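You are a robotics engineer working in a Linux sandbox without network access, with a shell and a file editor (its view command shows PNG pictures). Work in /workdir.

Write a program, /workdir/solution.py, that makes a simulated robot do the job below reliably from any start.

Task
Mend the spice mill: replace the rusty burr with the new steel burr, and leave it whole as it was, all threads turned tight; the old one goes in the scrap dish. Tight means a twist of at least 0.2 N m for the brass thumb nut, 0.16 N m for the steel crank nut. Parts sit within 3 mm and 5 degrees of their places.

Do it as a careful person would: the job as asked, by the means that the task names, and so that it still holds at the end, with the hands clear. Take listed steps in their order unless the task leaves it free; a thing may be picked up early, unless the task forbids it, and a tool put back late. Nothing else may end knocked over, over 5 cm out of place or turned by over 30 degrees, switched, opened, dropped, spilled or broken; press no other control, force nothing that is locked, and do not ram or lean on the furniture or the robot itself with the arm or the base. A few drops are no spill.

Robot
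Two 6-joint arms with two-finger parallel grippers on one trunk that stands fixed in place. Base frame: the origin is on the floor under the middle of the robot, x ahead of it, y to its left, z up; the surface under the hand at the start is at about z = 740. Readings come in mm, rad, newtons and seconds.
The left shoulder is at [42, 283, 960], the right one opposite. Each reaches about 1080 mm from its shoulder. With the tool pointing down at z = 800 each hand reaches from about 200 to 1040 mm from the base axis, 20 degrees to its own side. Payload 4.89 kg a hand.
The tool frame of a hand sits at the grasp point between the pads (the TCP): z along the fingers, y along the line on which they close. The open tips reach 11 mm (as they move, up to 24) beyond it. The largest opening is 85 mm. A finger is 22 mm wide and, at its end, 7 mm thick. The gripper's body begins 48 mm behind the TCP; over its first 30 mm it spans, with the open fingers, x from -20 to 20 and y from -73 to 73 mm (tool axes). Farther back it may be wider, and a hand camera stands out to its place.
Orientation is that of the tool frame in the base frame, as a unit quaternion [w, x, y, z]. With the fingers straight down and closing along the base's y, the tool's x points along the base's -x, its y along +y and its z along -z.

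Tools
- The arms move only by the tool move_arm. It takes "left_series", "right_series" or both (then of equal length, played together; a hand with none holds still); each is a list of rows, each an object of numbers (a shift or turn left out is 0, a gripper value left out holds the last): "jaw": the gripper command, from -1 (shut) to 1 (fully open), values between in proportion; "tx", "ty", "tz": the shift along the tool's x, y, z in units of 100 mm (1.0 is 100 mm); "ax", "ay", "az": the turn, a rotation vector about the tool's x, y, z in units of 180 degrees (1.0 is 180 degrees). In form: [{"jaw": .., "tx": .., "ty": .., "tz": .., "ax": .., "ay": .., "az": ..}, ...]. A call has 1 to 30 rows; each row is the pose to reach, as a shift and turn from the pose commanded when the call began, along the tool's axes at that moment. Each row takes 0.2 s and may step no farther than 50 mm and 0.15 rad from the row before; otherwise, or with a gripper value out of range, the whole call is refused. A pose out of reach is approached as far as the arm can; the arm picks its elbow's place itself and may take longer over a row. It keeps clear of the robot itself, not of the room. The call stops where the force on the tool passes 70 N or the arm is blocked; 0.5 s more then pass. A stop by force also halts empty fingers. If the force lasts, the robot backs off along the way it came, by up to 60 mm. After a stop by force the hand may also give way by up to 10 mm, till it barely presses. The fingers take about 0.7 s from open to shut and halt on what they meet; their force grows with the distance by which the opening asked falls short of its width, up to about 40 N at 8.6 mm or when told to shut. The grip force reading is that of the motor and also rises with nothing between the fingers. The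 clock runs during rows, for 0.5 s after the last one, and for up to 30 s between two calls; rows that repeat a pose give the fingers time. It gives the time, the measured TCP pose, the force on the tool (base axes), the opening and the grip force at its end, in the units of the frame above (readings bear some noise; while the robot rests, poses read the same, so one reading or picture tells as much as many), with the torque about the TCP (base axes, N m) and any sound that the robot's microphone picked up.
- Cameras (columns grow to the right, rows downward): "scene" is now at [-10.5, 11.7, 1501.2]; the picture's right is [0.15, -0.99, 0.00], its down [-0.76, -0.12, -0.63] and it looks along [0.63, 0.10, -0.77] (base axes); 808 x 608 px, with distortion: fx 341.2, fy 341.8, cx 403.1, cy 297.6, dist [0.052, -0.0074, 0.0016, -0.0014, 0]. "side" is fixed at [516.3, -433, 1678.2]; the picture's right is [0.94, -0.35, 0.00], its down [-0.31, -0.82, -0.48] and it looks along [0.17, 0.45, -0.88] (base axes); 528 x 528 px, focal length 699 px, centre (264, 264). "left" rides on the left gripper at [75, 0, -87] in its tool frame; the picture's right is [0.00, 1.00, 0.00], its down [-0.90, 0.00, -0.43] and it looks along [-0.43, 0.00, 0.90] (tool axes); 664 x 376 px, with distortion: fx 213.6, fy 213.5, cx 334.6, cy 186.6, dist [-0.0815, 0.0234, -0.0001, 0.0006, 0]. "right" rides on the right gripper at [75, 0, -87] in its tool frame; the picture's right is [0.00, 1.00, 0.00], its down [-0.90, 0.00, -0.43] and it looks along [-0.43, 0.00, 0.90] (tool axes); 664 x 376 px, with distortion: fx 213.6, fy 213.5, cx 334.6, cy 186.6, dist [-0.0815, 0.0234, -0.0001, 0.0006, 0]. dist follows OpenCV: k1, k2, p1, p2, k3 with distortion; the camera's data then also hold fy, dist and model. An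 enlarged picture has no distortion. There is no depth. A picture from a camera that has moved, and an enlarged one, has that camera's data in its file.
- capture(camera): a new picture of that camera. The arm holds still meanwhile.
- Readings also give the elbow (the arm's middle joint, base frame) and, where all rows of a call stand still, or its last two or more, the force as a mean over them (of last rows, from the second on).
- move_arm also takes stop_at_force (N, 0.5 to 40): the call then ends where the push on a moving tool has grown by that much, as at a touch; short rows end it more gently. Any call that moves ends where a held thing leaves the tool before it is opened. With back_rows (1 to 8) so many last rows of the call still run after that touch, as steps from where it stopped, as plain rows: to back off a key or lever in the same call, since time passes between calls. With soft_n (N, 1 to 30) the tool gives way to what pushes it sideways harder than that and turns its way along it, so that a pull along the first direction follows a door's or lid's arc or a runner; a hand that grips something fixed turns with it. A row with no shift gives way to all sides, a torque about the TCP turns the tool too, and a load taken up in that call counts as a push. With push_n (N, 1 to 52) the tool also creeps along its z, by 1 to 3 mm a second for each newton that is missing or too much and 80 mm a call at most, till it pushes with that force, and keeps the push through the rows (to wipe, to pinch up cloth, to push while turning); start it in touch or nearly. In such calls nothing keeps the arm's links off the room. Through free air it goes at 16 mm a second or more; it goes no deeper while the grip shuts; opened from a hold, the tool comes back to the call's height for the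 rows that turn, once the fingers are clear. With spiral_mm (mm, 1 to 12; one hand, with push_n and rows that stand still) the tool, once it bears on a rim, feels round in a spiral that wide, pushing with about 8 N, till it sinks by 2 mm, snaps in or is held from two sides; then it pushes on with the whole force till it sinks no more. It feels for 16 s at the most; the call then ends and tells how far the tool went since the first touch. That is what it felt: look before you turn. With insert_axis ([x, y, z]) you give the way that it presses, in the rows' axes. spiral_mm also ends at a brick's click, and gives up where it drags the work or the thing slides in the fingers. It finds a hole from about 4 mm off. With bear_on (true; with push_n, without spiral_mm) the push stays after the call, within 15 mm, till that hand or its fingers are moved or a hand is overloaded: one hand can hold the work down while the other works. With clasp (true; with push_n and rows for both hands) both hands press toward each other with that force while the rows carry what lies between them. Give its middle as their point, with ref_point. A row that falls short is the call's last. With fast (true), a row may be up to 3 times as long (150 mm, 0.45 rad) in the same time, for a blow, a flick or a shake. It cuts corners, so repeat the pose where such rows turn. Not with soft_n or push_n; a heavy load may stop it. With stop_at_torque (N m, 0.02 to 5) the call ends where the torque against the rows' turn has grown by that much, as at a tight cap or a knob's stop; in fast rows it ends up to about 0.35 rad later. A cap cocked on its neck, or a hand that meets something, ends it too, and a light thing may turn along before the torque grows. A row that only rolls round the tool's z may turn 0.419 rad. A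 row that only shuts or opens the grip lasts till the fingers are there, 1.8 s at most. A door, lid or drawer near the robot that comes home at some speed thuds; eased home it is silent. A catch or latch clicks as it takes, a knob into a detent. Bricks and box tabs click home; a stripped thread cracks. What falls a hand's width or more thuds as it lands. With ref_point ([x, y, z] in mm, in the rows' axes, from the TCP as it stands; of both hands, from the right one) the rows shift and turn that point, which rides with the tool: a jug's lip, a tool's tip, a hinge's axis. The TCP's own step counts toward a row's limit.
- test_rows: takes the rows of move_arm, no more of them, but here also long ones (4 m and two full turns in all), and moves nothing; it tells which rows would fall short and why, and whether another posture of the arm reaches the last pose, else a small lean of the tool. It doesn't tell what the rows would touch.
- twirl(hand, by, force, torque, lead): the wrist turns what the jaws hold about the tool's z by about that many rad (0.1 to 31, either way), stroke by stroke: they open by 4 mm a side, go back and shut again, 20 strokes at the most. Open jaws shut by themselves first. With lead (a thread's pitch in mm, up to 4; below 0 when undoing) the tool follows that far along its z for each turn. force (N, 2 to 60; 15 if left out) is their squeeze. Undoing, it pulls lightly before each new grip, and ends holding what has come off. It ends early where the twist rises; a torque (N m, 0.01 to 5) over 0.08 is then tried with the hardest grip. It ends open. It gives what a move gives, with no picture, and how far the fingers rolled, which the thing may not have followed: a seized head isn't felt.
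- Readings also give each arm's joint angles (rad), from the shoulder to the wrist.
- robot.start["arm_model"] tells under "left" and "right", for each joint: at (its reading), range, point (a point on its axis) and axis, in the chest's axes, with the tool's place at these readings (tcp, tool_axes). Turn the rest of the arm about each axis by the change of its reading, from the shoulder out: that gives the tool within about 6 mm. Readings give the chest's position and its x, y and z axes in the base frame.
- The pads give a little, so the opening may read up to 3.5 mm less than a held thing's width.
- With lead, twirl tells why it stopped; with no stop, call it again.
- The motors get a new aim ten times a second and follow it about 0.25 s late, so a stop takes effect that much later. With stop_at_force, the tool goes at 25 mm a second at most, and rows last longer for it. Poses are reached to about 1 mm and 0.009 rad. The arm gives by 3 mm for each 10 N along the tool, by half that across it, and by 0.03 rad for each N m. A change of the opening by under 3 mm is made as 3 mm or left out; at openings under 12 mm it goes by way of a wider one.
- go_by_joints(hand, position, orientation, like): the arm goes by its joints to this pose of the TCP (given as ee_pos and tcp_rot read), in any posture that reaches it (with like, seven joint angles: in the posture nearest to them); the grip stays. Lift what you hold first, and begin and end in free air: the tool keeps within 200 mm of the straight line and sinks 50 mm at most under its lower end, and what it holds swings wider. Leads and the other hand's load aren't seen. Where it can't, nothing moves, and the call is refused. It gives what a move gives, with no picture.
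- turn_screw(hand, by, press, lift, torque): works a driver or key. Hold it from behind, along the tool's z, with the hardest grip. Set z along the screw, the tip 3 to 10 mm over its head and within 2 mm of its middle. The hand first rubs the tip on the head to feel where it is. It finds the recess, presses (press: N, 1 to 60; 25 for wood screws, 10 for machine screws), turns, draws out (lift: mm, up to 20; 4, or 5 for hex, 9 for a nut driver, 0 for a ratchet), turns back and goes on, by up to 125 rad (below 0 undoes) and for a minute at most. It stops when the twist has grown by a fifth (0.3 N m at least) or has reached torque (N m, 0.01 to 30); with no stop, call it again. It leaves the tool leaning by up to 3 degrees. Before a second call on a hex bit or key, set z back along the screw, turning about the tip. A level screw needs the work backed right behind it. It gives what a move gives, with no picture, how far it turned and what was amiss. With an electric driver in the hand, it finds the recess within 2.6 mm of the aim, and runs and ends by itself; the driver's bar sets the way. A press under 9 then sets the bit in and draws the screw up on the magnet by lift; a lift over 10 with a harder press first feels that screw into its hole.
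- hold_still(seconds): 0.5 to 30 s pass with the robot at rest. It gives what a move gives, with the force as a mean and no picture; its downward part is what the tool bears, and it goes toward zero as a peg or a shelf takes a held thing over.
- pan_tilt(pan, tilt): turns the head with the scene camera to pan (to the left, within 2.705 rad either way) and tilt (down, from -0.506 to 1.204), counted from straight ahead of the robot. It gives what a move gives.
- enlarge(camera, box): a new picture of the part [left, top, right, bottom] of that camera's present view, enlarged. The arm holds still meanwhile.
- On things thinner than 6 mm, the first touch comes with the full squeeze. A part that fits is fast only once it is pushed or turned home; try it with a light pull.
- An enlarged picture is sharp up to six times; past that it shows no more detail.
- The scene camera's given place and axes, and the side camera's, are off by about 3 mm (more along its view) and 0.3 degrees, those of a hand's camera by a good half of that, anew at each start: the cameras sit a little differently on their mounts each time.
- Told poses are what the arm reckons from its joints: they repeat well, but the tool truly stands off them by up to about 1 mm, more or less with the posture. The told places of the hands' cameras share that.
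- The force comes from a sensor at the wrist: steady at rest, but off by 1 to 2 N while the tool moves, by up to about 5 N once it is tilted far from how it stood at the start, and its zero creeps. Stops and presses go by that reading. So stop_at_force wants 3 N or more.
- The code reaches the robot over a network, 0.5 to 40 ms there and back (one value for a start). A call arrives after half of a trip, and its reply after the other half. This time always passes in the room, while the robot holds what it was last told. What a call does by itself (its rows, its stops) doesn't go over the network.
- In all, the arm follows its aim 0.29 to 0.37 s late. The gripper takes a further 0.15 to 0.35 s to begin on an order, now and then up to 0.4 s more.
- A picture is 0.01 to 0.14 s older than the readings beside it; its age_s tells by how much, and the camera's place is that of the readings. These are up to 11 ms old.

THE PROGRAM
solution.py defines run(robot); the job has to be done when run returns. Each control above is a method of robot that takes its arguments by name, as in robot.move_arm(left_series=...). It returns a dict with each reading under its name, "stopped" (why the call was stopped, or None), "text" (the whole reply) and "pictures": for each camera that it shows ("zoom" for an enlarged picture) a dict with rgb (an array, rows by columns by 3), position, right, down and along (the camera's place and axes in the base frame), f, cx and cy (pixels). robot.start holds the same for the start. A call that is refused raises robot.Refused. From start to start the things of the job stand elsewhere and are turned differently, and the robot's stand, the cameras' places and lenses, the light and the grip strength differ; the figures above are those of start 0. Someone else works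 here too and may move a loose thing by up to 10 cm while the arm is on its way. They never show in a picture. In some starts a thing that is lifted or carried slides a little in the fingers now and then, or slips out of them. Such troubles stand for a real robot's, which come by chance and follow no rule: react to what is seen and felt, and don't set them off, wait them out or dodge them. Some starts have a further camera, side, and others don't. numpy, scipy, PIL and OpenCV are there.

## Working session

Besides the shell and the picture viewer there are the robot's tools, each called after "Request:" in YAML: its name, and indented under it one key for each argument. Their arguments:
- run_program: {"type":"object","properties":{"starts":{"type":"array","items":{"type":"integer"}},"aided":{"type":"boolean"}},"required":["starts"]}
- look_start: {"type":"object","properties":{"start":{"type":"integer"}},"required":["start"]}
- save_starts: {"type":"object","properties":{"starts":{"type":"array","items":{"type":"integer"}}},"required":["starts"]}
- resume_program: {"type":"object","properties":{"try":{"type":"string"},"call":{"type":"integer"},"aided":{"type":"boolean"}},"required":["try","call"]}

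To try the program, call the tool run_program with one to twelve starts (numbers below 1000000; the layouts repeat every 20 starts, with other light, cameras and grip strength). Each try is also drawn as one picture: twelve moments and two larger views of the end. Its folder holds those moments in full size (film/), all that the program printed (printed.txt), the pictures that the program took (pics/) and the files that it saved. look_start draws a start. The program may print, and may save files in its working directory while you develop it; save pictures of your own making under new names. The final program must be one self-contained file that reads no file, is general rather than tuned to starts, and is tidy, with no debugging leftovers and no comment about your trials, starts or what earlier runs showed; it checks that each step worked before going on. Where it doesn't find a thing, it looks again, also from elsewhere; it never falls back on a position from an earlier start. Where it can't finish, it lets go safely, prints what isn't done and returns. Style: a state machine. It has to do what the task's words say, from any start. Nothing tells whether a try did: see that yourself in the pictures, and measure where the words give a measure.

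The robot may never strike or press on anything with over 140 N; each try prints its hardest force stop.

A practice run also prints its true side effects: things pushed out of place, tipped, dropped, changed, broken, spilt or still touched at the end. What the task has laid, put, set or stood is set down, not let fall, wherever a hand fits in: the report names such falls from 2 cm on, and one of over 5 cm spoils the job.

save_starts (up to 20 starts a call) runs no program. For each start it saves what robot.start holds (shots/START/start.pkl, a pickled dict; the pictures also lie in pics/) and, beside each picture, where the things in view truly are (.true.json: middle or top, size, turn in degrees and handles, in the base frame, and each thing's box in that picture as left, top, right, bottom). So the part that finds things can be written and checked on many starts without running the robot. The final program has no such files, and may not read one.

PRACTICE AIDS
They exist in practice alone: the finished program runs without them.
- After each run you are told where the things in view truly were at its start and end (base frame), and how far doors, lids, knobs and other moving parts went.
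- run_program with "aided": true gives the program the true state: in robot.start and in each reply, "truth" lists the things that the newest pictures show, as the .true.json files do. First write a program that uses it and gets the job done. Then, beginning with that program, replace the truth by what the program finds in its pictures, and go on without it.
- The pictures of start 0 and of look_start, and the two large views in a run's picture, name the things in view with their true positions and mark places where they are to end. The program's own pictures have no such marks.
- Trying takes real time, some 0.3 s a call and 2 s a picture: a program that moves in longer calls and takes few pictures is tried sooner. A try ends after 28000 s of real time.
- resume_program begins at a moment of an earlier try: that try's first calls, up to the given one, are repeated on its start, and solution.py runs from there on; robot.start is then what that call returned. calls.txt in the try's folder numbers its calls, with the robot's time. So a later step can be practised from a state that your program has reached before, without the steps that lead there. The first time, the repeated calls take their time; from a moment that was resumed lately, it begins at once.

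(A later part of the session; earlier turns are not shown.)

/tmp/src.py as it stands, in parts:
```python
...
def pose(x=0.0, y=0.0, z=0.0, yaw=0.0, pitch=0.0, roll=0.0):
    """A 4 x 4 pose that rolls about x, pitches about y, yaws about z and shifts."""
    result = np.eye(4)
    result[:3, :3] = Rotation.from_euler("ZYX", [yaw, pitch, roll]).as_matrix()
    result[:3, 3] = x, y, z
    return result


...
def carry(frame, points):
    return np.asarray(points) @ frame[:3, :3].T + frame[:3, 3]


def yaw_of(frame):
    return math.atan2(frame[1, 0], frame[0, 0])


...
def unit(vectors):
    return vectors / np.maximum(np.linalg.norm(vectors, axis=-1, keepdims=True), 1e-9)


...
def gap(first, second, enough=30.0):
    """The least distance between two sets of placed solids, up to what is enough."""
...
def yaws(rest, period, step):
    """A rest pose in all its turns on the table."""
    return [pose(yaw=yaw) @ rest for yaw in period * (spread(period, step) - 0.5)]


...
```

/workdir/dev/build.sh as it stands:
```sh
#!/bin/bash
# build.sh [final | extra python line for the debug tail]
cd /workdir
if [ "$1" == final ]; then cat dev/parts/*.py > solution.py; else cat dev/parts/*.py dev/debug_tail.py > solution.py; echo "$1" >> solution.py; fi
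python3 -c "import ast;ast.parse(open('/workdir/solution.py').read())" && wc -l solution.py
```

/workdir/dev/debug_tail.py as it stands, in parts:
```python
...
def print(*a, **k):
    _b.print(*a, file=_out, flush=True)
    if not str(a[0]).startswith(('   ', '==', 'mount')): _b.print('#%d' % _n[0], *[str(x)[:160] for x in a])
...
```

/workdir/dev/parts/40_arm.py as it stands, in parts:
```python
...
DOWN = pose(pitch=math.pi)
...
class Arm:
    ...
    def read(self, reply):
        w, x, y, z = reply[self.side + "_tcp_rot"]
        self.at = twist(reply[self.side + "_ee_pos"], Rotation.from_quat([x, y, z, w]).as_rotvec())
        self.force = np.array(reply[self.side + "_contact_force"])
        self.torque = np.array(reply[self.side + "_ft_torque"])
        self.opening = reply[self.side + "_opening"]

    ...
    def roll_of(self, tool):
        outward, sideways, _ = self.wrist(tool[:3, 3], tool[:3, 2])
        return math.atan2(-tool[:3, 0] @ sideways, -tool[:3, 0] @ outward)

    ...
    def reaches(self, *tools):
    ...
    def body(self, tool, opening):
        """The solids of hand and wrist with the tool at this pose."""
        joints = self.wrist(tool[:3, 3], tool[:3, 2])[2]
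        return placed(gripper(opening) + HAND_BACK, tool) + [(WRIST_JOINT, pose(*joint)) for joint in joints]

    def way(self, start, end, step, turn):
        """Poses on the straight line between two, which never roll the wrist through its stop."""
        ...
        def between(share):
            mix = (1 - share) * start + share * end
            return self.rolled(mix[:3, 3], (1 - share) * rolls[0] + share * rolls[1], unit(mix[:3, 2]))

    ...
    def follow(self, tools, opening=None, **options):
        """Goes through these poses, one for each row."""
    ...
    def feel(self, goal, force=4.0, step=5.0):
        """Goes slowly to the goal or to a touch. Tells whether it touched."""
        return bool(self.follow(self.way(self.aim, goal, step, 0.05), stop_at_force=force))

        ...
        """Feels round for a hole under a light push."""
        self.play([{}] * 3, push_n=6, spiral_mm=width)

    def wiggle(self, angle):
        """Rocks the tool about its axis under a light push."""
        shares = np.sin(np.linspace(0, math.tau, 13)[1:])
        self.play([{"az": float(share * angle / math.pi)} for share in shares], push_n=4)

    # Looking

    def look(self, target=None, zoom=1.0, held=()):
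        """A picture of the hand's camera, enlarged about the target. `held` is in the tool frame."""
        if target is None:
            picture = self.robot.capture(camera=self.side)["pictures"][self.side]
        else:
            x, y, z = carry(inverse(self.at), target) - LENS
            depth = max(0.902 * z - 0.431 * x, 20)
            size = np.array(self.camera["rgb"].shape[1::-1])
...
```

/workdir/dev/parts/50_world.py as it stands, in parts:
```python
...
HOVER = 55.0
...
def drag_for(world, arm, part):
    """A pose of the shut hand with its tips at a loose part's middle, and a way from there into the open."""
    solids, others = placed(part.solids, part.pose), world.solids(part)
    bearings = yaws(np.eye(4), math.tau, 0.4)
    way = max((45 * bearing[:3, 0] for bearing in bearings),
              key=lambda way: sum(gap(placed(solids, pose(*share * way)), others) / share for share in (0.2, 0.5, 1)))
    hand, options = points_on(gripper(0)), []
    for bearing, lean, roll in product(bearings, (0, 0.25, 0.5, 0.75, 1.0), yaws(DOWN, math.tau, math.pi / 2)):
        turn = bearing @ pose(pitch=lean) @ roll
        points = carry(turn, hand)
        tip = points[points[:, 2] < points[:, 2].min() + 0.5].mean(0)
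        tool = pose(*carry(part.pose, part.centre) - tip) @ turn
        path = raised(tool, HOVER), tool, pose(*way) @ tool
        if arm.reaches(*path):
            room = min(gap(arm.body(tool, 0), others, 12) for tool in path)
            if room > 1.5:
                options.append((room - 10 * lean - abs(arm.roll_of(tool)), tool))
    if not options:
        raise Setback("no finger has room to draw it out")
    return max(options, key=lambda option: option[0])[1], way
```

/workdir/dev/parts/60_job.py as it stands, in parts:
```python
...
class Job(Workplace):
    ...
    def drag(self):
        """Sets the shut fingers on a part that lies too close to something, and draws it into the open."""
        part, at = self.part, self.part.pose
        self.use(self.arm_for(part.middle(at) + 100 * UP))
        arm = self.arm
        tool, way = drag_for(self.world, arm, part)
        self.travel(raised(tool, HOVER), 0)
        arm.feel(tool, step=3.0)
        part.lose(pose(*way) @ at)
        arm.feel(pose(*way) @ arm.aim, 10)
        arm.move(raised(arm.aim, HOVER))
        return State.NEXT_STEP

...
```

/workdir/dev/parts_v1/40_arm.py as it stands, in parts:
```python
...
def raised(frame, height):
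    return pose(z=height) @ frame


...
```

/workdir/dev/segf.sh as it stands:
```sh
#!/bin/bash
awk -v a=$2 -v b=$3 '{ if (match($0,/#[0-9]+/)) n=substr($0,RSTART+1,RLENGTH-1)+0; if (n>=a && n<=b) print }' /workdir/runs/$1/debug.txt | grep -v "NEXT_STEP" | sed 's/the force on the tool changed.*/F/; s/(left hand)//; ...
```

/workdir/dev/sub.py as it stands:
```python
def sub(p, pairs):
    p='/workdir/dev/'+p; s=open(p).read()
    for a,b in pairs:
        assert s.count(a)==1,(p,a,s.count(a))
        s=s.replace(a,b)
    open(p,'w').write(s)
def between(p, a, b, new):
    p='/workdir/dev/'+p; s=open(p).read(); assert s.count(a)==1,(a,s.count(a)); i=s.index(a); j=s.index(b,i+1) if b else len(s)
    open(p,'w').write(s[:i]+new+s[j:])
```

```bash
cd /workdir && cat > /tmp/e4.py <<'EOF'
exec(open('/workdir/dev/sub.py').read())
sub('parts/60_job.py', [("        arm.feel(pose(*way) @ arm.aim, 10)\n", "        arm.stroke(way)\n")])
sub('parts/40_arm.py', [("    # Looking\n", '''    def stroke(self, way):
        """Shifts the tool along a level way under a light downward push."""
        self.follow(self.way(self.aim, pose(*way) @ self.aim, 2.0, 0.05),
                    push_n=4, insert_axis=(-self.aim[2, :3]).tolist())

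    # Looking
''')])
between('parts/50_world.py', "    for bearing, lean, roll in product(bearings", "    if not options:", '''    for bearing, lean, roll in product(bearings, (0, 0.25, 0.5, 0.75, 1.0), yaws(DOWN, math.tau, math.pi / 2)):
        turn = bearing @ pose(pitch=lean) @ roll
        points = carry(turn, hand)
        tip = points[points[:, 2] < points[:, 2].min() + 0.5].mean(0)
        for behind in (6, 3, 0):
            tool = pose(*carry(part.pose, part.centre) - behind * unit(way) - tip) @ turn
            path = raised(tool, HOVER), raised(tool, 6), pose(*way) @ tool
            if arm.reaches(*path) and all(gap(arm.body(tool, 0), others, 2) > 1.5 for tool in path):
                options.append((behind - 5 * lean - 0.5 * abs(arm.roll_of(tool)), tool))
                break
''')
EOF
python3 /tmp/e4.py; python3 -c "
exec(open('/workdir/dev/lib.py').read())
print([round(math.degrees(yaw_of(t@DOWN))) for t in yaws(DOWN, math.tau, math.pi / 2)])"; dev/build.sh "_RESUME=('032_start50',561,'APPROACH')
_n0=nut
def nut(*a,**k):
    p=_n0(*a,**k); p.holds=p.holds[:1]; return p"
```

```text
[-135, -45, 45, 135]
2237 solution.py
```

```bash
cd /workdir && cat > /tmp/e5.py <<'EOF'
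exec(open('/workdir/dev/sub.py').read())
sub('parts/50_world.py', [('''    for bearing, lean, roll in product(bearings, (0, 0.25, 0.5, 0.75, 1.0), yaws(DOWN, math.tau, math.pi / 2)):
        turn = bearing @ pose(pitch=lean) @ roll
''', '''    for bearing, lean, quarters in product(bearings, (0, 0.25, 0.5, 0.75, 1.0), range(4)):
        turn = bearing @ pose(pitch=lean) @ pose(yaw=quarters * math.pi / 2) @ DOWN
''')])
EOF
python3 /tmp/e5.py; dev/build.sh "_RESUME=('032_start50',561,'APPROACH')
_n0=nut
def nut(*a,**k):
    p=_n0(*a,**k); p.holds=p.holds[:1]; return p"
```

```text
2237 solution.py
```

Request:
resume_program:
  try: "032_start50"
  call: 561

```text
start 50: the program ran to its end; ended at 1623 s after 84 calls; force stops 0; side effects: none; picture: runs/035_start50/film.png
truly, at the start (base frame, mm): wooden spice mill middle [626.0, 115.0, 836.0], turned -137.0 degrees; steel burr middle [649.0, 474.0, 786.0], turned 121.0 degrees; copper hopper middle [626.0, 115.0, 873.0], turned -92.0 degrees; mill crank middle [587.0, 117.0, 925.0], turned 178.0 degrees; brass thumb nut middle [629.0, 197.0, 853.0], turned -137.0 degrees; brass thumb nut middle [623.0, 33.0, 853.0], turned -137.0 degrees; steel crank nut middle [626.0, 115.0, 927.0], turned -137.0 degrees; rusty burr middle [626.0, 115.0, 880.0], turned 178.0 degrees; spice scrap top [673.0, -90.0, 744.0], turned -99.0 degrees; scrap dish middle [673.0, -90.0, 752.0], turned -99.0 degrees; spare part board middle [618.0, 442.0, 750.0], turned -68.0 degrees; spice mill drawer middle [610.0, 133.0, 774.0], slid to 0.0 (shut 0.0, open 70.0)
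truly, at the end (base frame, mm): wooden spice mill middle [626.0, 115.0, 836.0], turned -138.0 degrees; steel burr middle [626.0, 115.0, 880.0], turned 177.0 degrees; copper hopper middle [626.0, 114.0, 873.0], turned -93.0 degrees; mill crank middle [587.0, 117.0, 925.0], turned 177.0 degrees; brass thumb nut middle [631.0, 197.0, 853.0], turned 167.0 degrees; brass thumb nut middle [622.0, 33.0, 853.0], turned 130.0 degrees; steel crank nut middle [626.0, 115.0, 927.0], turned 141.0 degrees; rusty burr middle [672.0, -94.0, 782.0], turned 80.0 degrees; spice scrap top [673.0, -90.0, 744.0], turned -99.0 degrees
truly, parts that move: spice mill drawer slides from 0 (shut) to 70 (open) mm: 0 at the start, 0 to 0 on the way, 0 at the end
#561 steel crank nut: no hand has room to grasp it
#645 The mill is mended.
#645 END real 177s sim 1623s
```

```bash
cd /workdir && dev/segf.sh 035_start50 561 592 190 | grep -v "^ fit" | head -16; dev/build.sh
```

```text
== APPROACH steel crank nut #561 0s cpu 1
steel crank nut: no hand has room to grasp it
== UNCOVER steel crank nut #561 0s cpu 12
== DRAG steel crank nut #561 0s cpu 12
 #563 1424s l rows 19 {'saf': 4.0} (604.4 228.8 787.4 y-56.6 t57.3) w -1.02 F [-2.7 1.7 1.1] Tz 0.22 op 0.0 row 17 : F
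 #564 1429s l rows 23 {'push_n': 4, 'insert_axis': [0.8417408595471507, -0.0016944083524129683, 0.5398791108657184]} (579.0 267.0 779.4 y-56.6 t57.3) w -1.19 F [-2.6 1.5 0.4] Tz 0.21 op 0.0 
== LOCATE steel crank nut #565 1431s cpu 27
 search_part 5s ['(604.5 247.3 739.8 y29.9 t31.5) 0.38/0.33', '(604.9 252.8 750.4 y54.6 t73.8) 0.35/0.33', '(598.9 247.0 742.2 y-89.6 t38.3) 0.36/0.31'] pics [567, 569, 571]
 examined (589.9 262.5 752.9 y-165.6 t90.6) -> (604.9 252.8 750.4 y54.6 t73.8) 0.35/0.33
 search_part 19s ['(605.2 242.6 756.1 y53.6 t98.5) 0.62/0.41', '(593.4 233.7 746.6 y-120.7 t83.9) 0.51/0.37', '(593.0 231.6 740.7 y30.2 t46.9) 0.44/0.38'] pics [573, 575, 577]
 search_part 7s ['(613.9 235.1 746.7 y-18.3 t67.4) 0.44/0.38', '(596.7 233.1 744.1 y-90.1 t30.1) 0.40/0.39', '(594.9 235.7 755.2 y-161.5 t128.5) 0.40/0.39'] pics [580, 582, 584]
 examined (605.2 242.6 756.1 y53.6 t98.5) -> (605.3 240.0 753.5 y105.2 t90.9) 0.74/0.67
 HUNT steel crank nut 42s (605.3 240.0 753.5 y105.2 t90.9) middle [598. 236. 753.] mill [624. 116.] TRUE []
== APPROACH steel crank nut #584 1473s cpu 60
 grasp left TABLE (584.7 233.4 768.6 y-133.9 t52.5) w 27.5 rest tilt 0 place lean 40
 #590 1492s l rows 8 {'saf': 6} (584.4 234.4 769.1 y-135.1 t52.6) w -2.45 F [-3. 2.1 -1. ] Tz -0.32 op 42.9 
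2234 solution.py
```

Request:
run_program:
  starts: [51,52,53,54,55,56,57,58,59,60,61,62]

```text
start 51: the program ran to its end; ended at 917 s after 353 calls; force stops 0; side effects: none; picture: runs/036_start51/film.png
truly, at the start (base frame, mm): wooden spice mill middle [480.0, -1.0, 836.0], turned -116.0 degrees; steel burr middle [624.0, 373.0, 786.0], turned 69.0 degrees; copper hopper middle [480.0, -1.0, 873.0], turned -71.0 degrees; mill crank middle [444.0, -14.0, 925.0], turned -161.0 degrees; brass thumb nut middle [454.0, 76.0, 853.0], turned -116.0 degrees; brass thumb nut middle [507.0, -79.0, 853.0], turned -116.0 degrees; steel crank nut middle [480.0, -1.0, 927.0], turned -116.0 degrees; rusty burr middle [480.0, -1.0, 880.0], turned -161.0 degrees; spice scrap top [648.0, -153.0, 744.0], turned -90.0 degrees; spare part board middle [626.0, 314.0, 750.0], turned -116.0 degrees; scrap dish middle [648.0, -153.0, 752.0], turned -90.0 degrees; spice mill drawer middle [459.0, 9.0, 774.0], slid to 0.0 (shut 0.0, open 70.0)
truly, at the end (base frame, mm): wooden spice mill middle [476.0, -2.0, 836.0], turned -119.0 degrees; steel burr middle [477.0, -3.0, 880.0], turned -166.0 degrees; copper hopper middle [476.0, -2.0, 873.0], turned -74.0 degrees; mill crank middle [439.0, -12.0, 925.0], turned -166.0 degrees; brass thumb nut middle [453.0, 76.0, 853.0], turned -151.0 degrees; brass thumb nut middle [499.0, -81.0, 853.0], turned 92.0 degrees; steel crank nut middle [476.0, -2.0, 927.0], turned -160.0 degrees; rusty burr middle [647.0, -155.0, 782.0], turned 37.0 degrees; spice scrap top [648.0, -153.0, 744.0], turned -90.0 degrees
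truly, parts that move: spice mill drawer slides from 0 (shut) to 70 (open) mm: 0 at the start, 0 to 0.1 on the way, 0.1 at the end
#121 brass thumb nut: it slipped out of the fingers
#353 The mill is mended.
#353 END real 1596s sim 917s

start 52: the program ran to its end; ended at 913 s after 354 calls; force stops 0; side effects: none; picture: runs/036_start52/film.png
truly, at the start (base frame, mm): wooden spice mill middle [427.0, 118.0, 836.0], turned -97.0 degrees; steel burr middle [523.0, 328.0, 786.0], turned 159.0 degrees; copper hopper middle [427.0, 118.0, 873.0], turned -52.0 degrees; mill crank middle [397.0, 94.0, 925.0], turned -142.0 degrees; brass thumb nut middle [376.0, 183.0, 853.0], turned -97.0 degrees; brass thumb nut middle [478.0, 54.0, 853.0], turned -97.0 degrees; steel crank nut middle [427.0, 118.0, 927.0], turned -97.0 degrees; rusty burr middle [427.0, 118.0, 880.0], turned -142.0 degrees; spice scrap top [554.0, -60.0, 744.0], turned -94.0 degrees; scrap dish middle [554.0, -60.0, 752.0], turned -94.0 degrees; spice mill drawer middle [403.0, 121.0, 774.0], slid to 0.0 (shut 0.0, open 70.0)
truly, at the end (base frame, mm): wooden spice mill middle [427.0, 119.0, 836.0], turned -97.0 degrees; steel burr middle [427.0, 120.0, 880.0], turned -52.0 degrees; copper hopper middle [427.0, 119.0, 873.0], turned -52.0 degrees; mill crank middle [397.0, 95.0, 925.0], turned -142.0 degrees; brass thumb nut middle [376.0, 184.0, 853.0], turned -119.0 degrees; brass thumb nut middle [477.0, 55.0, 853.0], turned -139.0 degrees; steel crank nut middle [427.0, 119.0, 927.0], turned -164.0 degrees; rusty burr middle [555.0, -63.0, 782.0], turned 58.0 degrees; spice scrap top [554.0, -60.0, 744.0], turned -94.0 degrees; striped t-shirt middle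 [624.0, 726.0, 771.0], its own corners (two of the hem, then the upper outer ends) [[658.0, 698.0, 742.0], [600.0, 709.0, 741.0], [538.0, 694.0, 741.0], [672.0, 763.0, 741.0]], the middle of its top edge [560.0, 745.0, 759.0], 20% lying open
truly, parts that move: spice mill drawer slides from 0 (shut) to 70 (open) mm: 0 at the start, 0 to 0 on the way, 0 at the end
#142 hopper: it slipped out of the fingers
#165 rusty burr: it slipped out of the fingers
#354 The mill is mended.
#354 END real 1633s sim 913s

start 53: the program ran to its end; ended at 869 s after 331 calls; force stops 0; side effects: none; picture: runs/036_start53/film.png
truly, at the start (base frame, mm): wooden spice mill middle [368.0, 77.0, 836.0], turned -126.0 degrees; steel burr middle [491.0, 376.0, 786.0], turned -145.0 degrees; copper hopper middle [368.0, 77.0, 873.0], turned -81.0 degrees; mill crank middle [329.0, 71.0, 925.0], turned -171.0 degrees; brass thumb nut middle [355.0, 158.0, 853.0], turned -126.0 degrees; brass thumb nut middle [380.0, -4.0, 853.0], turned -126.0 degrees; steel crank nut middle [368.0, 77.0, 927.0], turned -126.0 degrees; rusty burr middle [368.0, 77.0, 880.0], turned -171.0 degrees; spice scrap top [479.0, -132.0, 744.0], turned -63.0 degrees; spice mill leaflet middle [725.0, 112.0, 873.0], turned -74.0 degrees; spare part board middle [492.0, 338.0, 750.0], turned -100.0 degrees; scrap dish middle [479.0, -132.0, 752.0], turned -63.0 degrees
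truly, at the end (base frame, mm): wooden spice mill middle [367.0, 78.0, 836.0], turned -127.0 degrees; steel burr middle [367.0, 79.0, 880.0], turned 7.0 degrees; copper hopper middle [367.0, 79.0, 873.0], turned -82.0 degrees; mill crank middle [328.0, 74.0, 925.0], turned -173.0 degrees; brass thumb nut middle [356.0, 159.0, 853.0], turned -146.0 degrees; brass thumb nut middle [378.0, -3.0, 853.0], turned 148.0 degrees; steel crank nut middle [367.0, 78.0, 927.0], turned 179.0 degrees; rusty burr middle [476.0, -133.0, 782.0], turned -29.0 degrees; spice scrap top [479.0, -132.0, 744.0], turned -63.0 degrees; striped t-shirt middle [574.0, 676.0, 771.0], its own corners (two of the hem, then the upper outer ends) [[608.0, 648.0, 742.0], [550.0, 659.0, 741.0], [488.0, 644.0, 741.0], [622.0, 713.0, 741.0]], the middle of its top edge [510.0, 695.0, 759.0], 20% lying open
truly, parts that move: spice mill drawer slides from 0 (shut) to 70 (open) mm: 0 at the start, 0 to 0 on the way, 0 at the end
#331 The mill is mended.
#331 END real 1502s sim 869s

start 54: the program ran to its end; ended at 868 s after 329 calls; force stops 0; side effects: none; picture: runs/036_start54/film.png
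truly, at the start (base frame, mm): wooden spice mill middle [362.0, 219.0, 836.0], turned -83.0 degrees; steel burr middle [558.0, 327.0, 786.0], turned -30.0 degrees; copper hopper middle [362.0, 219.0, 873.0], turned -38.0 degrees; mill crank middle [339.0, 188.0, 925.0], turned -128.0 degrees; brass thumb nut middle [298.0, 269.0, 853.0], turned -83.0 degrees; brass thumb nut middle [427.0, 169.0, 853.0], turned -83.0 degrees; steel crank nut middle [362.0, 219.0, 927.0], turned -83.0 degrees; rusty burr middle [362.0, 219.0, 880.0], turned -128.0 degrees; spice scrap top [550.0, -209.0, 744.0], turned -64.0 degrees; striped t-shirt middle [624.0, 626.0, 771.0], its own corners (two of the hem, then the upper outer ends) [[658.0, 598.0, 742.0], [600.0, 609.0, 741.0], [538.0, 594.0, 741.0], [672.0, 663.0, 741.0]], the middle of its top edge [560.0, 645.0, 759.0], 20% lying open; spare part board middle [527.0, 303.0, 750.0], turned -77.0 degrees; spice mill drawer middle [339.0, 216.0, 774.0], slid to 0.0 (shut 0.0, open 70.0); spice mill leaflet middle [793.0, -41.0, 873.0], turned -91.0 degrees; scrap dish middle [550.0, -209.0, 752.0], turned -64.0 degrees
truly, at the end (base frame, mm): wooden spice mill middle [363.0, 221.0, 836.0], turned -82.0 degrees; steel burr middle [362.0, 221.0, 880.0], turned -127.0 degrees; copper hopper middle [363.0, 221.0, 873.0], turned -37.0 degrees; mill crank middle [339.0, 190.0, 925.0], turned -127.0 degrees; brass thumb nut middle [297.0, 271.0, 853.0], turned -134.0 degrees; brass thumb nut middle [428.0, 171.0, 853.0], turned -118.0 degrees; steel crank nut middle [363.0, 221.0, 927.0], turned -150.0 degrees; rusty burr middle [552.0, -211.0, 782.0], turned -55.0 degrees; spice scrap top [550.0, -209.0, 744.0], turned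 -64.0 degrees; striped t-shirt middle [624.0, 626.0, 771.0], its own corners (two of the hem, then the upper outer ends) [[658.0, 598.0, 742.0], [600.0, 609.0, 741.0], [538.0, 594.0, 741.0], [672.0, 663.0, 741.0]], the middle of its top edge [560.0, 645.0, 759.0], 20% lying open
truly, parts that move: spice mill drawer slides from 0 (shut) to 70 (open) mm: 0 at the start, 0 to 0 on the way, 0 at the end
#329 The mill is mended.
#329 END real 1567s sim 868s

start 55: the program ran to its end; ended at 962 s after 386 calls; force stops 0; side effects: none; picture: runs/036_start55/film.png
truly, at the start (base frame, mm): wooden spice mill middle [506.0, 4.0, 836.0], turned -103.0 degrees; steel burr middle [758.0, 301.0, 753.0], turned -78.0 degrees; copper hopper middle [506.0, 4.0, 873.0], turned -58.0 degrees; mill crank middle [473.0, -17.0, 925.0], turned -148.0 degrees; brass thumb nut middle [462.0, 73.0, 853.0], turned -103.0 degrees; brass thumb nut middle [550.0, -65.0, 853.0], turned -103.0 degrees; steel crank nut middle [506.0, 4.0, 927.0], turned -103.0 degrees; rusty burr middle [506.0, 4.0, 880.0], turned -148.0 degrees; spice scrap top [672.0, -141.0, 744.0], turned -85.0 degrees; spare part board middle [649.0, 295.0, 750.0], turned -85.0 degrees; spice mill drawer middle [483.0, 10.0, 774.0], slid to 0.0 (shut 0.0, open 70.0)
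truly, at the end (base frame, mm): wooden spice mill middle [506.0, 4.0, 836.0], turned -103.0 degrees; steel burr middle [506.0, 4.0, 880.0], turned -150.0 degrees; copper hopper middle [507.0, 4.0, 873.0], turned -58.0 degrees; mill crank middle [472.0, -15.0, 925.0], turned -150.0 degrees; brass thumb nut middle [462.0, 73.0, 853.0], turned -180.0 degrees; brass thumb nut middle [550.0, -65.0, 853.0], turned -172.0 degrees; steel crank nut middle [506.0, 4.0, 927.0], turned -143.0 degrees; rusty burr middle [669.0, -147.0, 782.0], turned 40.0 degrees; spice scrap top [672.0, -141.0, 744.0], turned -85.0 degrees
truly, parts that move: spice mill drawer slides from 0 (shut) to 70 (open) mm: 0 at the start, 0 to 0 on the way, 0 at the end
#386 The mill is mended.
#386 END real 1642s sim 962s

start 56: the program ran to its end; ended at 862 s after 343 calls; force stops 0; side effects: none; picture: runs/036_start56/film.png
truly, at the start (base frame, mm): wooden spice mill middle [514.0, -48.0, 836.0], turned -71.0 degrees; steel burr middle [614.0, 252.0, 782.0], turned -55.0 degrees; copper hopper middle [514.0, -48.0, 873.0], turned -26.0 degrees; mill crank middle [497.0, -83.0, 925.0], turned -116.0 degrees; brass thumb nut middle [440.0, -13.0, 853.0], turned -71.0 degrees; brass thumb nut middle [588.0, -84.0, 853.0], turned -71.0 degrees; steel crank nut middle [514.0, -48.0, 927.0], turned -71.0 degrees; rusty burr middle [514.0, -48.0, 880.0], turned -116.0 degrees; spice scrap top [648.0, -257.0, 744.0], turned -86.0 degrees; scrap dish middle [648.0, -257.0, 752.0], turned -86.0 degrees
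truly, at the end (base frame, mm): wooden spice mill middle [513.0, -47.0, 836.0], turned -70.0 degrees; steel burr middle [512.0, -47.0, 880.0], turned 156.0 degrees; copper hopper middle [513.0, -47.0, 873.0], turned -25.0 degrees; mill crank middle [496.0, -82.0, 925.0], turned -114.0 degrees; brass thumb nut middle [438.0, -12.0, 853.0], turned -136.0 degrees; brass thumb nut middle [587.0, -82.0, 853.0], turned -78.0 degrees; steel crank nut middle [513.0, -47.0, 927.0], turned -97.0 degrees; rusty burr middle [649.0, -258.0, 782.0], turned -74.0 degrees; spice scrap top [648.0, -257.0, 744.0], turned -86.0 degrees
truly, parts that move: spice mill drawer slides from 0 (shut) to 70 (open) mm: 0 at the start, 0 to 0 on the way, 0 at the end
#343 The mill is mended.
#343 END real 1486s sim 862s

start 57: the program ran to its end; ended at 2067 s after 828 calls; force stops 0; side effects: none; picture: runs/036_start57/film.png
truly, at the start (base frame, mm): wooden spice mill middle [425.0, 87.0, 836.0], turned -84.0 degrees; steel burr middle [610.0, 375.0, 786.0], turned -76.0 degrees; copper hopper middle [425.0, 87.0, 873.0], turned -39.0 degrees; mill crank middle [401.0, 56.0, 925.0], turned -129.0 degrees; brass thumb nut middle [361.0, 138.0, 853.0], turned -84.0 degrees; brass thumb nut middle [489.0, 35.0, 853.0], turned -84.0 degrees; steel crank nut middle [425.0, 87.0, 927.0], turned -84.0 degrees; rusty burr middle [425.0, 87.0, 880.0], turned -129.0 degrees; spice scrap top [584.0, -130.0, 744.0], turned -121.0 degrees; scrap dish middle [584.0, -130.0, 752.0], turned -121.0 degrees; spice mill drawer middle [401.0, 84.0, 774.0], slid to 0.0 (shut 0.0, open 70.0); spice mill leaflet middle [840.0, 25.0, 873.0], turned -78.0 degrees
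truly, at the end (base frame, mm): wooden spice mill middle [426.0, 86.0, 836.0], turned -84.0 degrees; steel burr middle [426.0, 85.0, 880.0], turned 143.0 degrees; copper hopper middle [427.0, 85.0, 873.0], turned -27.0 degrees; mill crank middle [403.0, 54.0, 925.0], turned -127.0 degrees; brass thumb nut middle [362.0, 137.0, 853.0], turned -40.0 degrees; brass thumb nut middle [489.0, 34.0, 853.0], turned -145.0 degrees; steel crank nut middle [426.0, 86.0, 927.0], turned -161.0 degrees; rusty burr middle [582.0, -130.0, 782.0], turned 48.0 degrees; spice scrap top [584.0, -130.0, 744.0], turned -121.0 degrees; striped t-shirt middle [674.0, 676.0, 771.0], its own corners (two of the hem, then the upper outer ends) [[708.0, 648.0, 742.0], [650.0, 659.0, 741.0], [588.0, 644.0, 741.0], [722.0, 713.0, 741.0]], the middle of its top edge [610.0, 695.0, 759.0], 20% lying open
truly, parts that move: spice mill drawer slides from 0 (shut) to 70 (open) mm: 0 at the start, 0 to 0 on the way, 0 at the end
#406 brass thumb nut: it slipped out of the fingers
#553 brass thumb nut: it slipped out of the fingers
#828 The mill is mended.
#828 END real 2673s sim 2067s

start 58: the program ran to its end; ended at 3001 s after 1080 calls; force stops 0; side effects: none; picture: runs/036_start58/film.png
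truly, at the start (base frame, mm): wooden spice mill middle [484.0, 88.0, 836.0], turned -76.0 degrees; steel burr middle [553.0, 266.0, 786.0], turned -178.0 degrees; copper hopper middle [484.0, 88.0, 873.0], turned -31.0 degrees; mill crank middle [464.0, 54.0, 925.0], turned -121.0 degrees; brass thumb nut middle [413.0, 130.0, 853.0], turned -76.0 degrees; brass thumb nut middle [555.0, 46.0, 853.0], turned -76.0 degrees; steel crank nut middle [484.0, 88.0, 927.0], turned -76.0 degrees; rusty burr middle [484.0, 88.0, 880.0], turned -121.0 degrees; spice scrap top [533.0, -148.0, 744.0], turned -102.0 degrees; spare part board middle [554.0, 302.0, 750.0], turned -99.0 degrees; scrap dish middle [533.0, -148.0, 752.0], turned -102.0 degrees; spice mill drawer middle [461.0, 82.0, 774.0], slid to 0.0 (shut 0.0, open 70.0); striped t-shirt middle [624.0, 626.0, 771.0], its own corners (two of the hem, then the upper outer ends) [[658.0, 598.0, 742.0], [600.0, 609.0, 741.0], [538.0, 594.0, 741.0], [672.0, 663.0, 741.0]], the middle of its top edge [560.0, 645.0, 759.0], 20% lying open; spice mill leaflet middle [776.0, 39.0, 873.0], turned -89.0 degrees
truly, at the end (base frame, mm): wooden spice mill middle [484.0, 90.0, 836.0], turned -75.0 degrees; steel burr middle [484.0, 90.0, 880.0], turned 149.0 degrees; copper hopper middle [485.0, 89.0, 873.0], turned -30.0 degrees; mill crank middle [707.0, 283.0, 760.0], turned 106.0 degrees; brass thumb nut middle [413.0, 131.0, 853.0], turned -112.0 degrees; brass thumb nut middle [555.0, 49.0, 853.0], turned -108.0 degrees; steel crank nut middle [430.0, 299.0, 747.0], turned -122.0 degrees; rusty burr middle [533.0, -146.0, 782.0], turned 45.0 degrees; spice scrap top [533.0, -148.0, 744.0], turned -102.0 degrees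; striped t-shirt middle [624.0, 626.0, 771.0], its own corners (two of the hem, then the upper outer ends) [[658.0, 598.0, 742.0], [600.0, 609.0, 741.0], [538.0, 594.0, 741.0], [672.0, 663.0, 741.0]], the middle of its top edge [560.0, 645.0, 759.0], 20% lying open
truly, parts that move: spice mill drawer slides from 0 (shut) to 70 (open) mm: 0 at the start, 0 to 0 on the way, 0 at the end
#121 brass thumb nut: it slipped out of the fingers
#217 brass thumb nut: it slipped out of the fingers
#334 brass thumb nut: it slipped out of the fingers
#392 crank: it slipped out of the fingers
#563 crank: the crank can't be found
#747 crank: no hand has room to grasp it
#747 crank: no finger has room to draw it out
#912 crank: the crank can't be found
#1078 crank: the crank can't be found
#1080 Stopped: the crank can't be found
#1080 Not done: crank fitted to the mill
#1080 Not done: steel crank nut fitted to the mill
#1080 END real 3789s sim 3001s

start 59: the program ran to its end; ended at 3035 s after 1151 calls; force stops 0; side effects: spice nut on the floor; picture: runs/036_start59/film.png
truly, at the start (base frame, mm): wooden spice mill middle [433.0, 130.0, 836.0], turned -84.0 degrees; steel burr middle [563.0, 321.0, 778.0], turned -13.0 degrees; copper hopper middle [433.0, 130.0, 873.0], turned -39.0 degrees; mill crank middle [408.0, 99.0, 925.0], turned -129.0 degrees; brass thumb nut middle [370.0, 182.0, 853.0], turned -84.0 degrees; brass thumb nut middle [497.0, 78.0, 853.0], turned -84.0 degrees; steel crank nut middle [433.0, 130.0, 927.0], turned -84.0 degrees; rusty burr middle [433.0, 130.0, 880.0], turned -129.0 degrees; spice scrap top [546.0, -43.0, 744.0], turned -96.0 degrees; scrap dish middle [546.0, -43.0, 752.0], turned -96.0 degrees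; spare part board middle [533.0, 440.0, 750.0], turned -67.0 degrees; spice mill leaflet middle [800.0, 105.0, 873.0], turned -95.0 degrees; spice mill drawer middle [409.0, 127.0, 774.0], slid to 0.0 (shut 0.0, open 70.0)
truly, at the end (base frame, mm): wooden spice mill middle [433.0, 130.0, 836.0], turned -84.0 degrees; steel burr middle [563.0, 321.0, 778.0], turned -13.0 degrees; copper hopper middle [716.0, 450.0, 771.0], turned -34.0 degrees; mill crank middle [445.0, -225.0, 758.0], turned -146.0 degrees; brass thumb nut middle [-27.0, 504.0, 13.0], turned 172.0 degrees; brass thumb nut middle [625.0, 89.0, 748.0], turned 152.0 degrees; steel crank nut middle [625.0, 211.0, 747.0], turned -144.0 degrees; rusty burr middle [434.0, 130.0, 880.0], turned -40.0 degrees; spice scrap top [546.0, -43.0, 744.0], turned -96.0 degrees; striped t-shirt middle [624.0, 726.0, 771.0], its own corners (two of the hem, then the upper outer ends) [[658.0, 698.0, 742.0], [600.0, 709.0, 741.0], [538.0, 694.0, 741.0], [672.0, 763.0, 741.0]], the middle of its top edge [560.0, 745.0, 759.0], 20% lying open; spare part board middle [533.0, 440.0, 750.0], turned -67.0 degrees
truly, parts that move: spice mill drawer slides from 0 (shut) to 70 (open) mm: 0 at the start, 0 to 0 on the way, 0 at the end
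#94 brass thumb nut: it slipped out of the fingers
#262 brass thumb nut: the brass thumb nut can't be found
#282 brass thumb nut: it slipped out of the fingers
#500 brass thumb nut: the brass thumb nut can't be found
#710 brass thumb nut: the brass thumb nut can't be found
#927 brass thumb nut: the brass thumb nut can't be found
#1149 brass thumb nut: the brass thumb nut can't be found
#1151 Stopped: the brass thumb nut can't be found
#1151 Not done: brass thumb nut set aside
#1151 Not done: rusty burr put in the scrap dish
#1151 Not done: steel burr fitted to the mill
#1151 Not done: hopper fitted to the mill
#1151 Not done: brass thumb nut fitted to the mill
#1151 Not done: brass thumb nut fitted to the mill
#1151 Not done: crank fitted to the mill
#1151 Not done: steel crank nut fitted to the mill
#1151 END real 3873s sim 3035s

start 60: the program ran to its end; ended at 856 s after 332 calls; force stops 0; side effects: none; picture: runs/036_start60/film.png
truly, at the start (base frame, mm): wooden spice mill middle [527.0, 77.0, 836.0], turned -109.0 degrees; steel burr middle [571.0, 326.0, 778.0], turned -26.0 degrees; copper hopper middle [527.0, 77.0, 873.0], turned -64.0 degrees; mill crank middle [492.0, 61.0, 925.0], turned -154.0 degrees; brass thumb nut middle [491.0, 151.0, 853.0], turned -109.0 degrees; brass thumb nut middle [562.0, 3.0, 853.0], turned -109.0 degrees; steel crank nut middle [527.0, 77.0, 927.0], turned -109.0 degrees; rusty burr middle [527.0, 77.0, 880.0], turned -154.0 degrees; spice scrap top [656.0, -152.0, 744.0], turned -90.0 degrees; scrap dish middle [656.0, -152.0, 752.0], turned -90.0 degrees; spice mill drawer middle [504.0, 85.0, 774.0], slid to 0.0 (shut 0.0, open 70.0)
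truly, at the end (base frame, mm): wooden spice mill middle [527.0, 77.0, 836.0], turned -110.0 degrees; steel burr middle [528.0, 76.0, 880.0], turned 115.0 degrees; copper hopper middle [528.0, 77.0, 873.0], turned -65.0 degrees; mill crank middle [493.0, 60.0, 925.0], turned -155.0 degrees; brass thumb nut middle [492.0, 151.0, 853.0], turned 145.0 degrees; brass thumb nut middle [563.0, 3.0, 853.0], turned -132.0 degrees; steel crank nut middle [527.0, 77.0, 927.0], turned -180.0 degrees; rusty burr middle [656.0, -152.0, 782.0], turned 37.0 degrees; spice scrap top [656.0, -152.0, 744.0], turned -90.0 degrees
truly, parts that move: spice mill drawer slides from 0 (shut) to 70 (open) mm: 0 at the start, 0 to 0 on the way, 0 at the end
#332 The mill is mended.
#332 END real 1513s sim 856s

start 61: the program ran to its end; ended at 845 s after 338 calls; force stops 0; side effects: none; picture: runs/036_start61/film.png
truly, at the start (base frame, mm): wooden spice mill middle [551.0, 7.0, 836.0], turned -146.0 degrees; steel burr middle [755.0, 264.0, 778.0], turned 161.0 degrees; copper hopper middle [551.0, 7.0, 873.0], turned -101.0 degrees; mill crank middle [512.0, 14.0, 925.0], turned 169.0 degrees; brass thumb nut middle [566.0, 88.0, 853.0], turned -146.0 degrees; brass thumb nut middle [536.0, -74.0, 853.0], turned -146.0 degrees; steel crank nut middle [551.0, 7.0, 927.0], turned -146.0 degrees; rusty burr middle [551.0, 7.0, 880.0], turned 169.0 degrees; spice scrap top [715.0, -249.0, 744.0], turned -78.0 degrees; spare part board middle [677.0, 257.0, 750.0], turned -91.0 degrees; spice mill drawer middle [537.0, 27.0, 774.0], slid to 0.0 (shut 0.0, open 70.0)
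truly, at the end (base frame, mm): wooden spice mill middle [550.0, 8.0, 836.0], turned -147.0 degrees; steel burr middle [550.0, 9.0, 880.0], turned -102.0 degrees; copper hopper middle [550.0, 8.0, 873.0], turned -102.0 degrees; mill crank middle [512.0, 17.0, 925.0], turned 168.0 degrees; brass thumb nut middle [566.0, 89.0, 853.0], turned -178.0 degrees; brass thumb nut middle [533.0, -72.0, 853.0], turned 130.0 degrees; steel crank nut middle [550.0, 8.0, 927.0], turned 171.0 degrees; rusty burr middle [715.0, -248.0, 782.0], turned -20.0 degrees; spice scrap top [715.0, -249.0, 744.0], turned -78.0 degrees
truly, parts that move: spice mill drawer slides from 0 (shut) to 70 (open) mm: 0 at the start, 0 to 0 on the way, 0 at the end
#338 The mill is mended.
#338 END real 1524s sim 845s

start 62: the program ran to its end; ended at 837 s after 325 calls; force stops 0; side effects: none; picture: runs/036_start62/film.png
truly, at the start (base frame, mm): wooden spice mill middle [382.0, 7.0, 836.0], turned -103.0 degrees; steel burr middle [548.0, 340.0, 786.0], turned -117.0 degrees; copper hopper middle [382.0, 7.0, 873.0], turned -58.0 degrees; mill crank middle [349.0, -14.0, 925.0], turned -148.0 degrees; brass thumb nut middle [339.0, 76.0, 853.0], turned -103.0 degrees; brass thumb nut middle [426.0, -63.0, 853.0], turned -103.0 degrees; steel crank nut middle [382.0, 7.0, 927.0], turned -103.0 degrees; rusty burr middle [382.0, 7.0, 880.0], turned -148.0 degrees; spice scrap top [574.0, -188.0, 744.0], turned -90.0 degrees; scrap dish middle [574.0, -188.0, 752.0], turned -90.0 degrees; spare part board middle [534.0, 289.0, 750.0], turned -101.0 degrees; spice mill leaflet middle [772.0, 54.0, 873.0], turned -91.0 degrees; spice mill drawer middle [359.0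, 12.0, 774.0], slid to 0.0 (shut 0.0, open 70.0)
truly, at the end (base frame, mm): wooden spice mill middle [381.0, 6.0, 836.0], turned -103.0 degrees; steel burr middle [382.0, 7.0, 880.0], turned 32.0 degrees; copper hopper middle [382.0, 6.0, 873.0], turned -58.0 degrees; mill crank middle [348.0, -14.0, 925.0], turned -148.0 degrees; brass thumb nut middle [338.0, 76.0, 853.0], turned -143.0 degrees; brass thumb nut middle [425.0, -63.0, 853.0], turned -110.0 degrees; steel crank nut middle [381.0, 6.0, 927.0], turned -159.0 degrees; rusty burr middle [573.0, -190.0, 782.0], turned 34.0 degrees; spice scrap top [574.0, -188.0, 744.0], turned -90.0 degrees; striped t-shirt middle [624.0, 626.0, 771.0], its own corners (two of the hem, then the upper outer ends) [[658.0, 598.0, 742.0], [600.0, 609.0, 741.0], [538.0, 594.0, 741.0], [672.0, 663.0, 741.0]], the middle of its top edge [560.0, 645.0, 759.0], 20% lying open
truly, parts that move: spice mill drawer slides from 0 (shut) to 70 (open) mm: 0 at the start, 0 to 0 on the way, 0 at the end
#325 The mill is mended.
#325 END real 1490s sim 836s
```

```bash
cd /workdir; grep -n "^== \|HUNT\|slipped" runs/036_start57/debug.txt | grep -v "NEXT_STEP" | awk '{ $1=""; print }' | sed 's/ cpu.*//; s/brass thumb nut/B/; s/steel crank nut/S/' | cut -c1-70 | awk '!/APPROACH|PICK/' | tr '\n' ';' | cut -c1-3000; echo; grep -n "fit HOPPER" runs/036_start57/debug.txt | tail -22 | cut -c1-130
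```

```text
 SURVEY S #0 0s; HUNT steel burr 47s (610.7 374.4 748.0 y13.7 t0.0) middle [611. 374. ; UNSCREW S #29 118s; SET_DOWN S #47 189s; SET_DOWN crank #64 219s; UNSCREW B #77 239s; SET_DOWN B #93 301s; UNSCREW B #106 323s; SET_DOWN B #122 382s; SET_DOWN hopper #137 409s; SET_DOWN rusty burr #152 435s; FIT_IN steel burr #167 458s; ALIGN steel burr #179 485s; FIT_IN hopper #189 498s; ALIGN hopper #202 524s; FIT_IN B #224 557s; SCREW_ON B #231 569s; FIT_IN B #264 665s; FIT_IN B #271 680s; FIT_IN B #279 700s; FIT_IN B #287 718s; FIT_IN B #295 738s; FIT_IN B #303 758s; FIT_IN B #311 778s; FIT_IN B #319 797s; FIT_IN B #327 815s; FIT_IN B #335 833s; FIT_IN B #343 850s; FIT_IN B #351 868s; FIT_IN B #359 885s; FIT_IN B #367 906s; FIT_IN B #375 925s; FIT_IN B #383 946s; FIT_IN B #391 966s; FIT_IN B #399 987s; thumb nut: it slipped out of the fingers; RECOVER B #406 1004s; LOCATE B #407 1005s; HUNT B 103s (360.7 377.7 753.8 y48.3 t91.1) middle [353. 379. 754.] m; SET_DOWN B #447 1126s; LOCATE B #453 1145s; HUNT B 8s (706.0 288.2 753.4 y104.1 t91.3) middle [704. 296. 753.] mi; SET_DOWN B #467 1170s; FIT_IN B #481 1194s; FIT_IN B #488 1209s; FIT_IN B #496 1229s; FIT_IN B #504 1249s; FIT_IN B #512 1269s; FIT_IN B #520 1288s; FIT_IN B #528 1308s; FIT_IN B #536 1329s; FIT_IN B #544 1349s; FIT_IN B #552 1369s; thumb nut: it slipped out of the fingers; RECOVER B #553 1376s; LOCATE B #554 1378s; HUNT B 82s (335.3 93.9 756.7 y-147.9 t178.7) middle [335. 94. 749.] m; SET_DOWN B #590 1490s; SET_DOWN B #605 1520s; LOCATE B #612 1535s; HUNT B 6s (698.4 285.0 753.5 y45.5 t91.3) middle [691. 278. 754.] mil; SET_DOWN B #625 1560s; FIT_IN B #639 1583s; FIT_IN B #646 1598s; FIT_IN B #654 1618s; FIT_IN B #662 1638s; FIT_IN B #670 1657s; FIT_IN B #678 1676s; FIT_IN B #686 1696s; FIT_IN B #694 1715s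; FIT_IN B #702 1736s; FIT_IN B #710 1756s; FIT_IN B #718 1775s; FIT_IN B #726 1795s; FIT_IN B #734 1815s; SCREW_ON B #739 1828s; FIT_IN crank #769 1920s; ALIGN crank #780 1945s; FIT_IN S #789 1960s; SCREW_ON S #796 1972s; CHECK S #818 2048s;

182:   fit HOPPER (490.4 525.6 740.0 y78.3 t0.0) sup 0.66/0.65 d [-0.28  0.06 -0.  ] dyaw -0.0 pics [184]
183:   fit HOPPER (490.4 525.6 740.0 y78.3 t0.0) sup 0.66/0.65 d [-0.28  0.06 -0.  ] dyaw -0.0 pics [184]
204:   fit HOPPER (425.3 86.3 842.1 y50.6 t0.4) sup 0.52/0.43 d [-0.09  0.11  0.08] dyaw -0.3 pics [203]
205:   fit HOPPER (425.3 86.2 842.2 y46.5 t0.4) sup 0.50/0.41 d [-0.12  0.1   0.16] dyaw -0.9 pics [203]
206:   fit HOPPER (425.3 86.3 842.2 y55.9 t0.3) sup 0.54/0.48 d [-0.14  0.13  0.18] dyaw 1.6 pics [203]
207:   fit HOPPER (425.3 86.3 842.2 y43.6 t0.4) sup 0.51/0.43 d [-0.11  0.11  0.17] dyaw -0.3 pics [203]
208:   fit HOPPER (425.3 86.2 842.1 y58.6 t0.3) sup 0.53/0.46 d [-0.17  0.1   0.14] dyaw 0.9 pics [203]
215:   fit HOPPER (425.7 85.7 842.1 y50.9 t0.4) sup 0.51/0.41 d [-0.02  0.04  0.09] dyaw 0.1 pics [209]
216:   fit HOPPER (425.7 85.6 842.1 y46.6 t0.3) sup 0.48/0.39 d [-0.04  0.01  0.09] dyaw -0.8 pics [209]
217:   fit HOPPER (425.6 85.6 842.1 y56.2 t0.3) sup 0.53/0.44 d [-0.05  0.03  0.06] dyaw 1.9 pics [209]
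218:   fit HOPPER (425.7 85.6 842.1 y43.7 t0.3) sup 0.50/0.41 d [-0.02  0.01  0.09] dyaw -0.2 pics [209]
219:   fit HOPPER (425.6 85.7 842.1 y60.8 t0.3) sup 0.66/0.65 d [-0.09  0.08  0.09] dyaw 3.1 pics [209]
226:   fit HOPPER (426.4 85.6 842.3 y51.2 t0.4) sup 0.53/0.45 d [ 0.18 -0.08  0.3 ] dyaw 0.4 pics [215]
227:   fit HOPPER (426.4 85.6 842.3 y47.8 t0.4) sup 0.52/0.43 d [ 0.18 -0.07  0.27] dyaw 0.4 pics [215]
228:   fit HOPPER (426.4 85.6 842.3 y56.6 t0.3) sup 0.54/0.46 d [ 0.19 -0.12  0.34] dyaw 2.4 pics [215]
229:   fit HOPPER (426.4 85.6 842.3 y44.7 t0.4) sup 0.52/0.45 d [ 0.19 -0.07  0.29] dyaw 0.7 pics [215]
230:   fit HOPPER (426.4 85.6 842.3 y57.7 t0.3) sup 0.53/0.46 d [ 0.2 -0.1  0.3] dyaw 0.0 pics [215]
841:   fit HOPPER (426.8 84.8 841.5 y51.9 t0.4) sup 0.54/0.44 d [ 0.12 -0.07 -0.55] dyaw 0.4 pics [820, 822, 824]
842:   fit HOPPER (426.8 84.8 841.3 y48.7 t0.3) sup 0.52/0.43 d [ 0.13 -0.06 -0.67] dyaw 0.7 pics [820, 822, 824]
843:   fit HOPPER (426.8 84.8 841.4 y57.0 t0.3) sup 0.55/0.47 d [ 0.13 -0.09 -0.56] dyaw 2.1 pics [820, 822, 824]
844:   fit HOPPER (426.8 84.8 841.4 y43.2 t0.3) sup 0.49/0.41 d [ 0.1  -0.06 -0.56] dyaw -1.4 pics [820, 822, 824]
845:   fit HOPPER (426.8 84.8 841.5 y57.0 t0.3) sup 0.55/0.47 d [ 0.13 -0.09 -0.49] dyaw -1.3 pics [820, 822, 824]
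```

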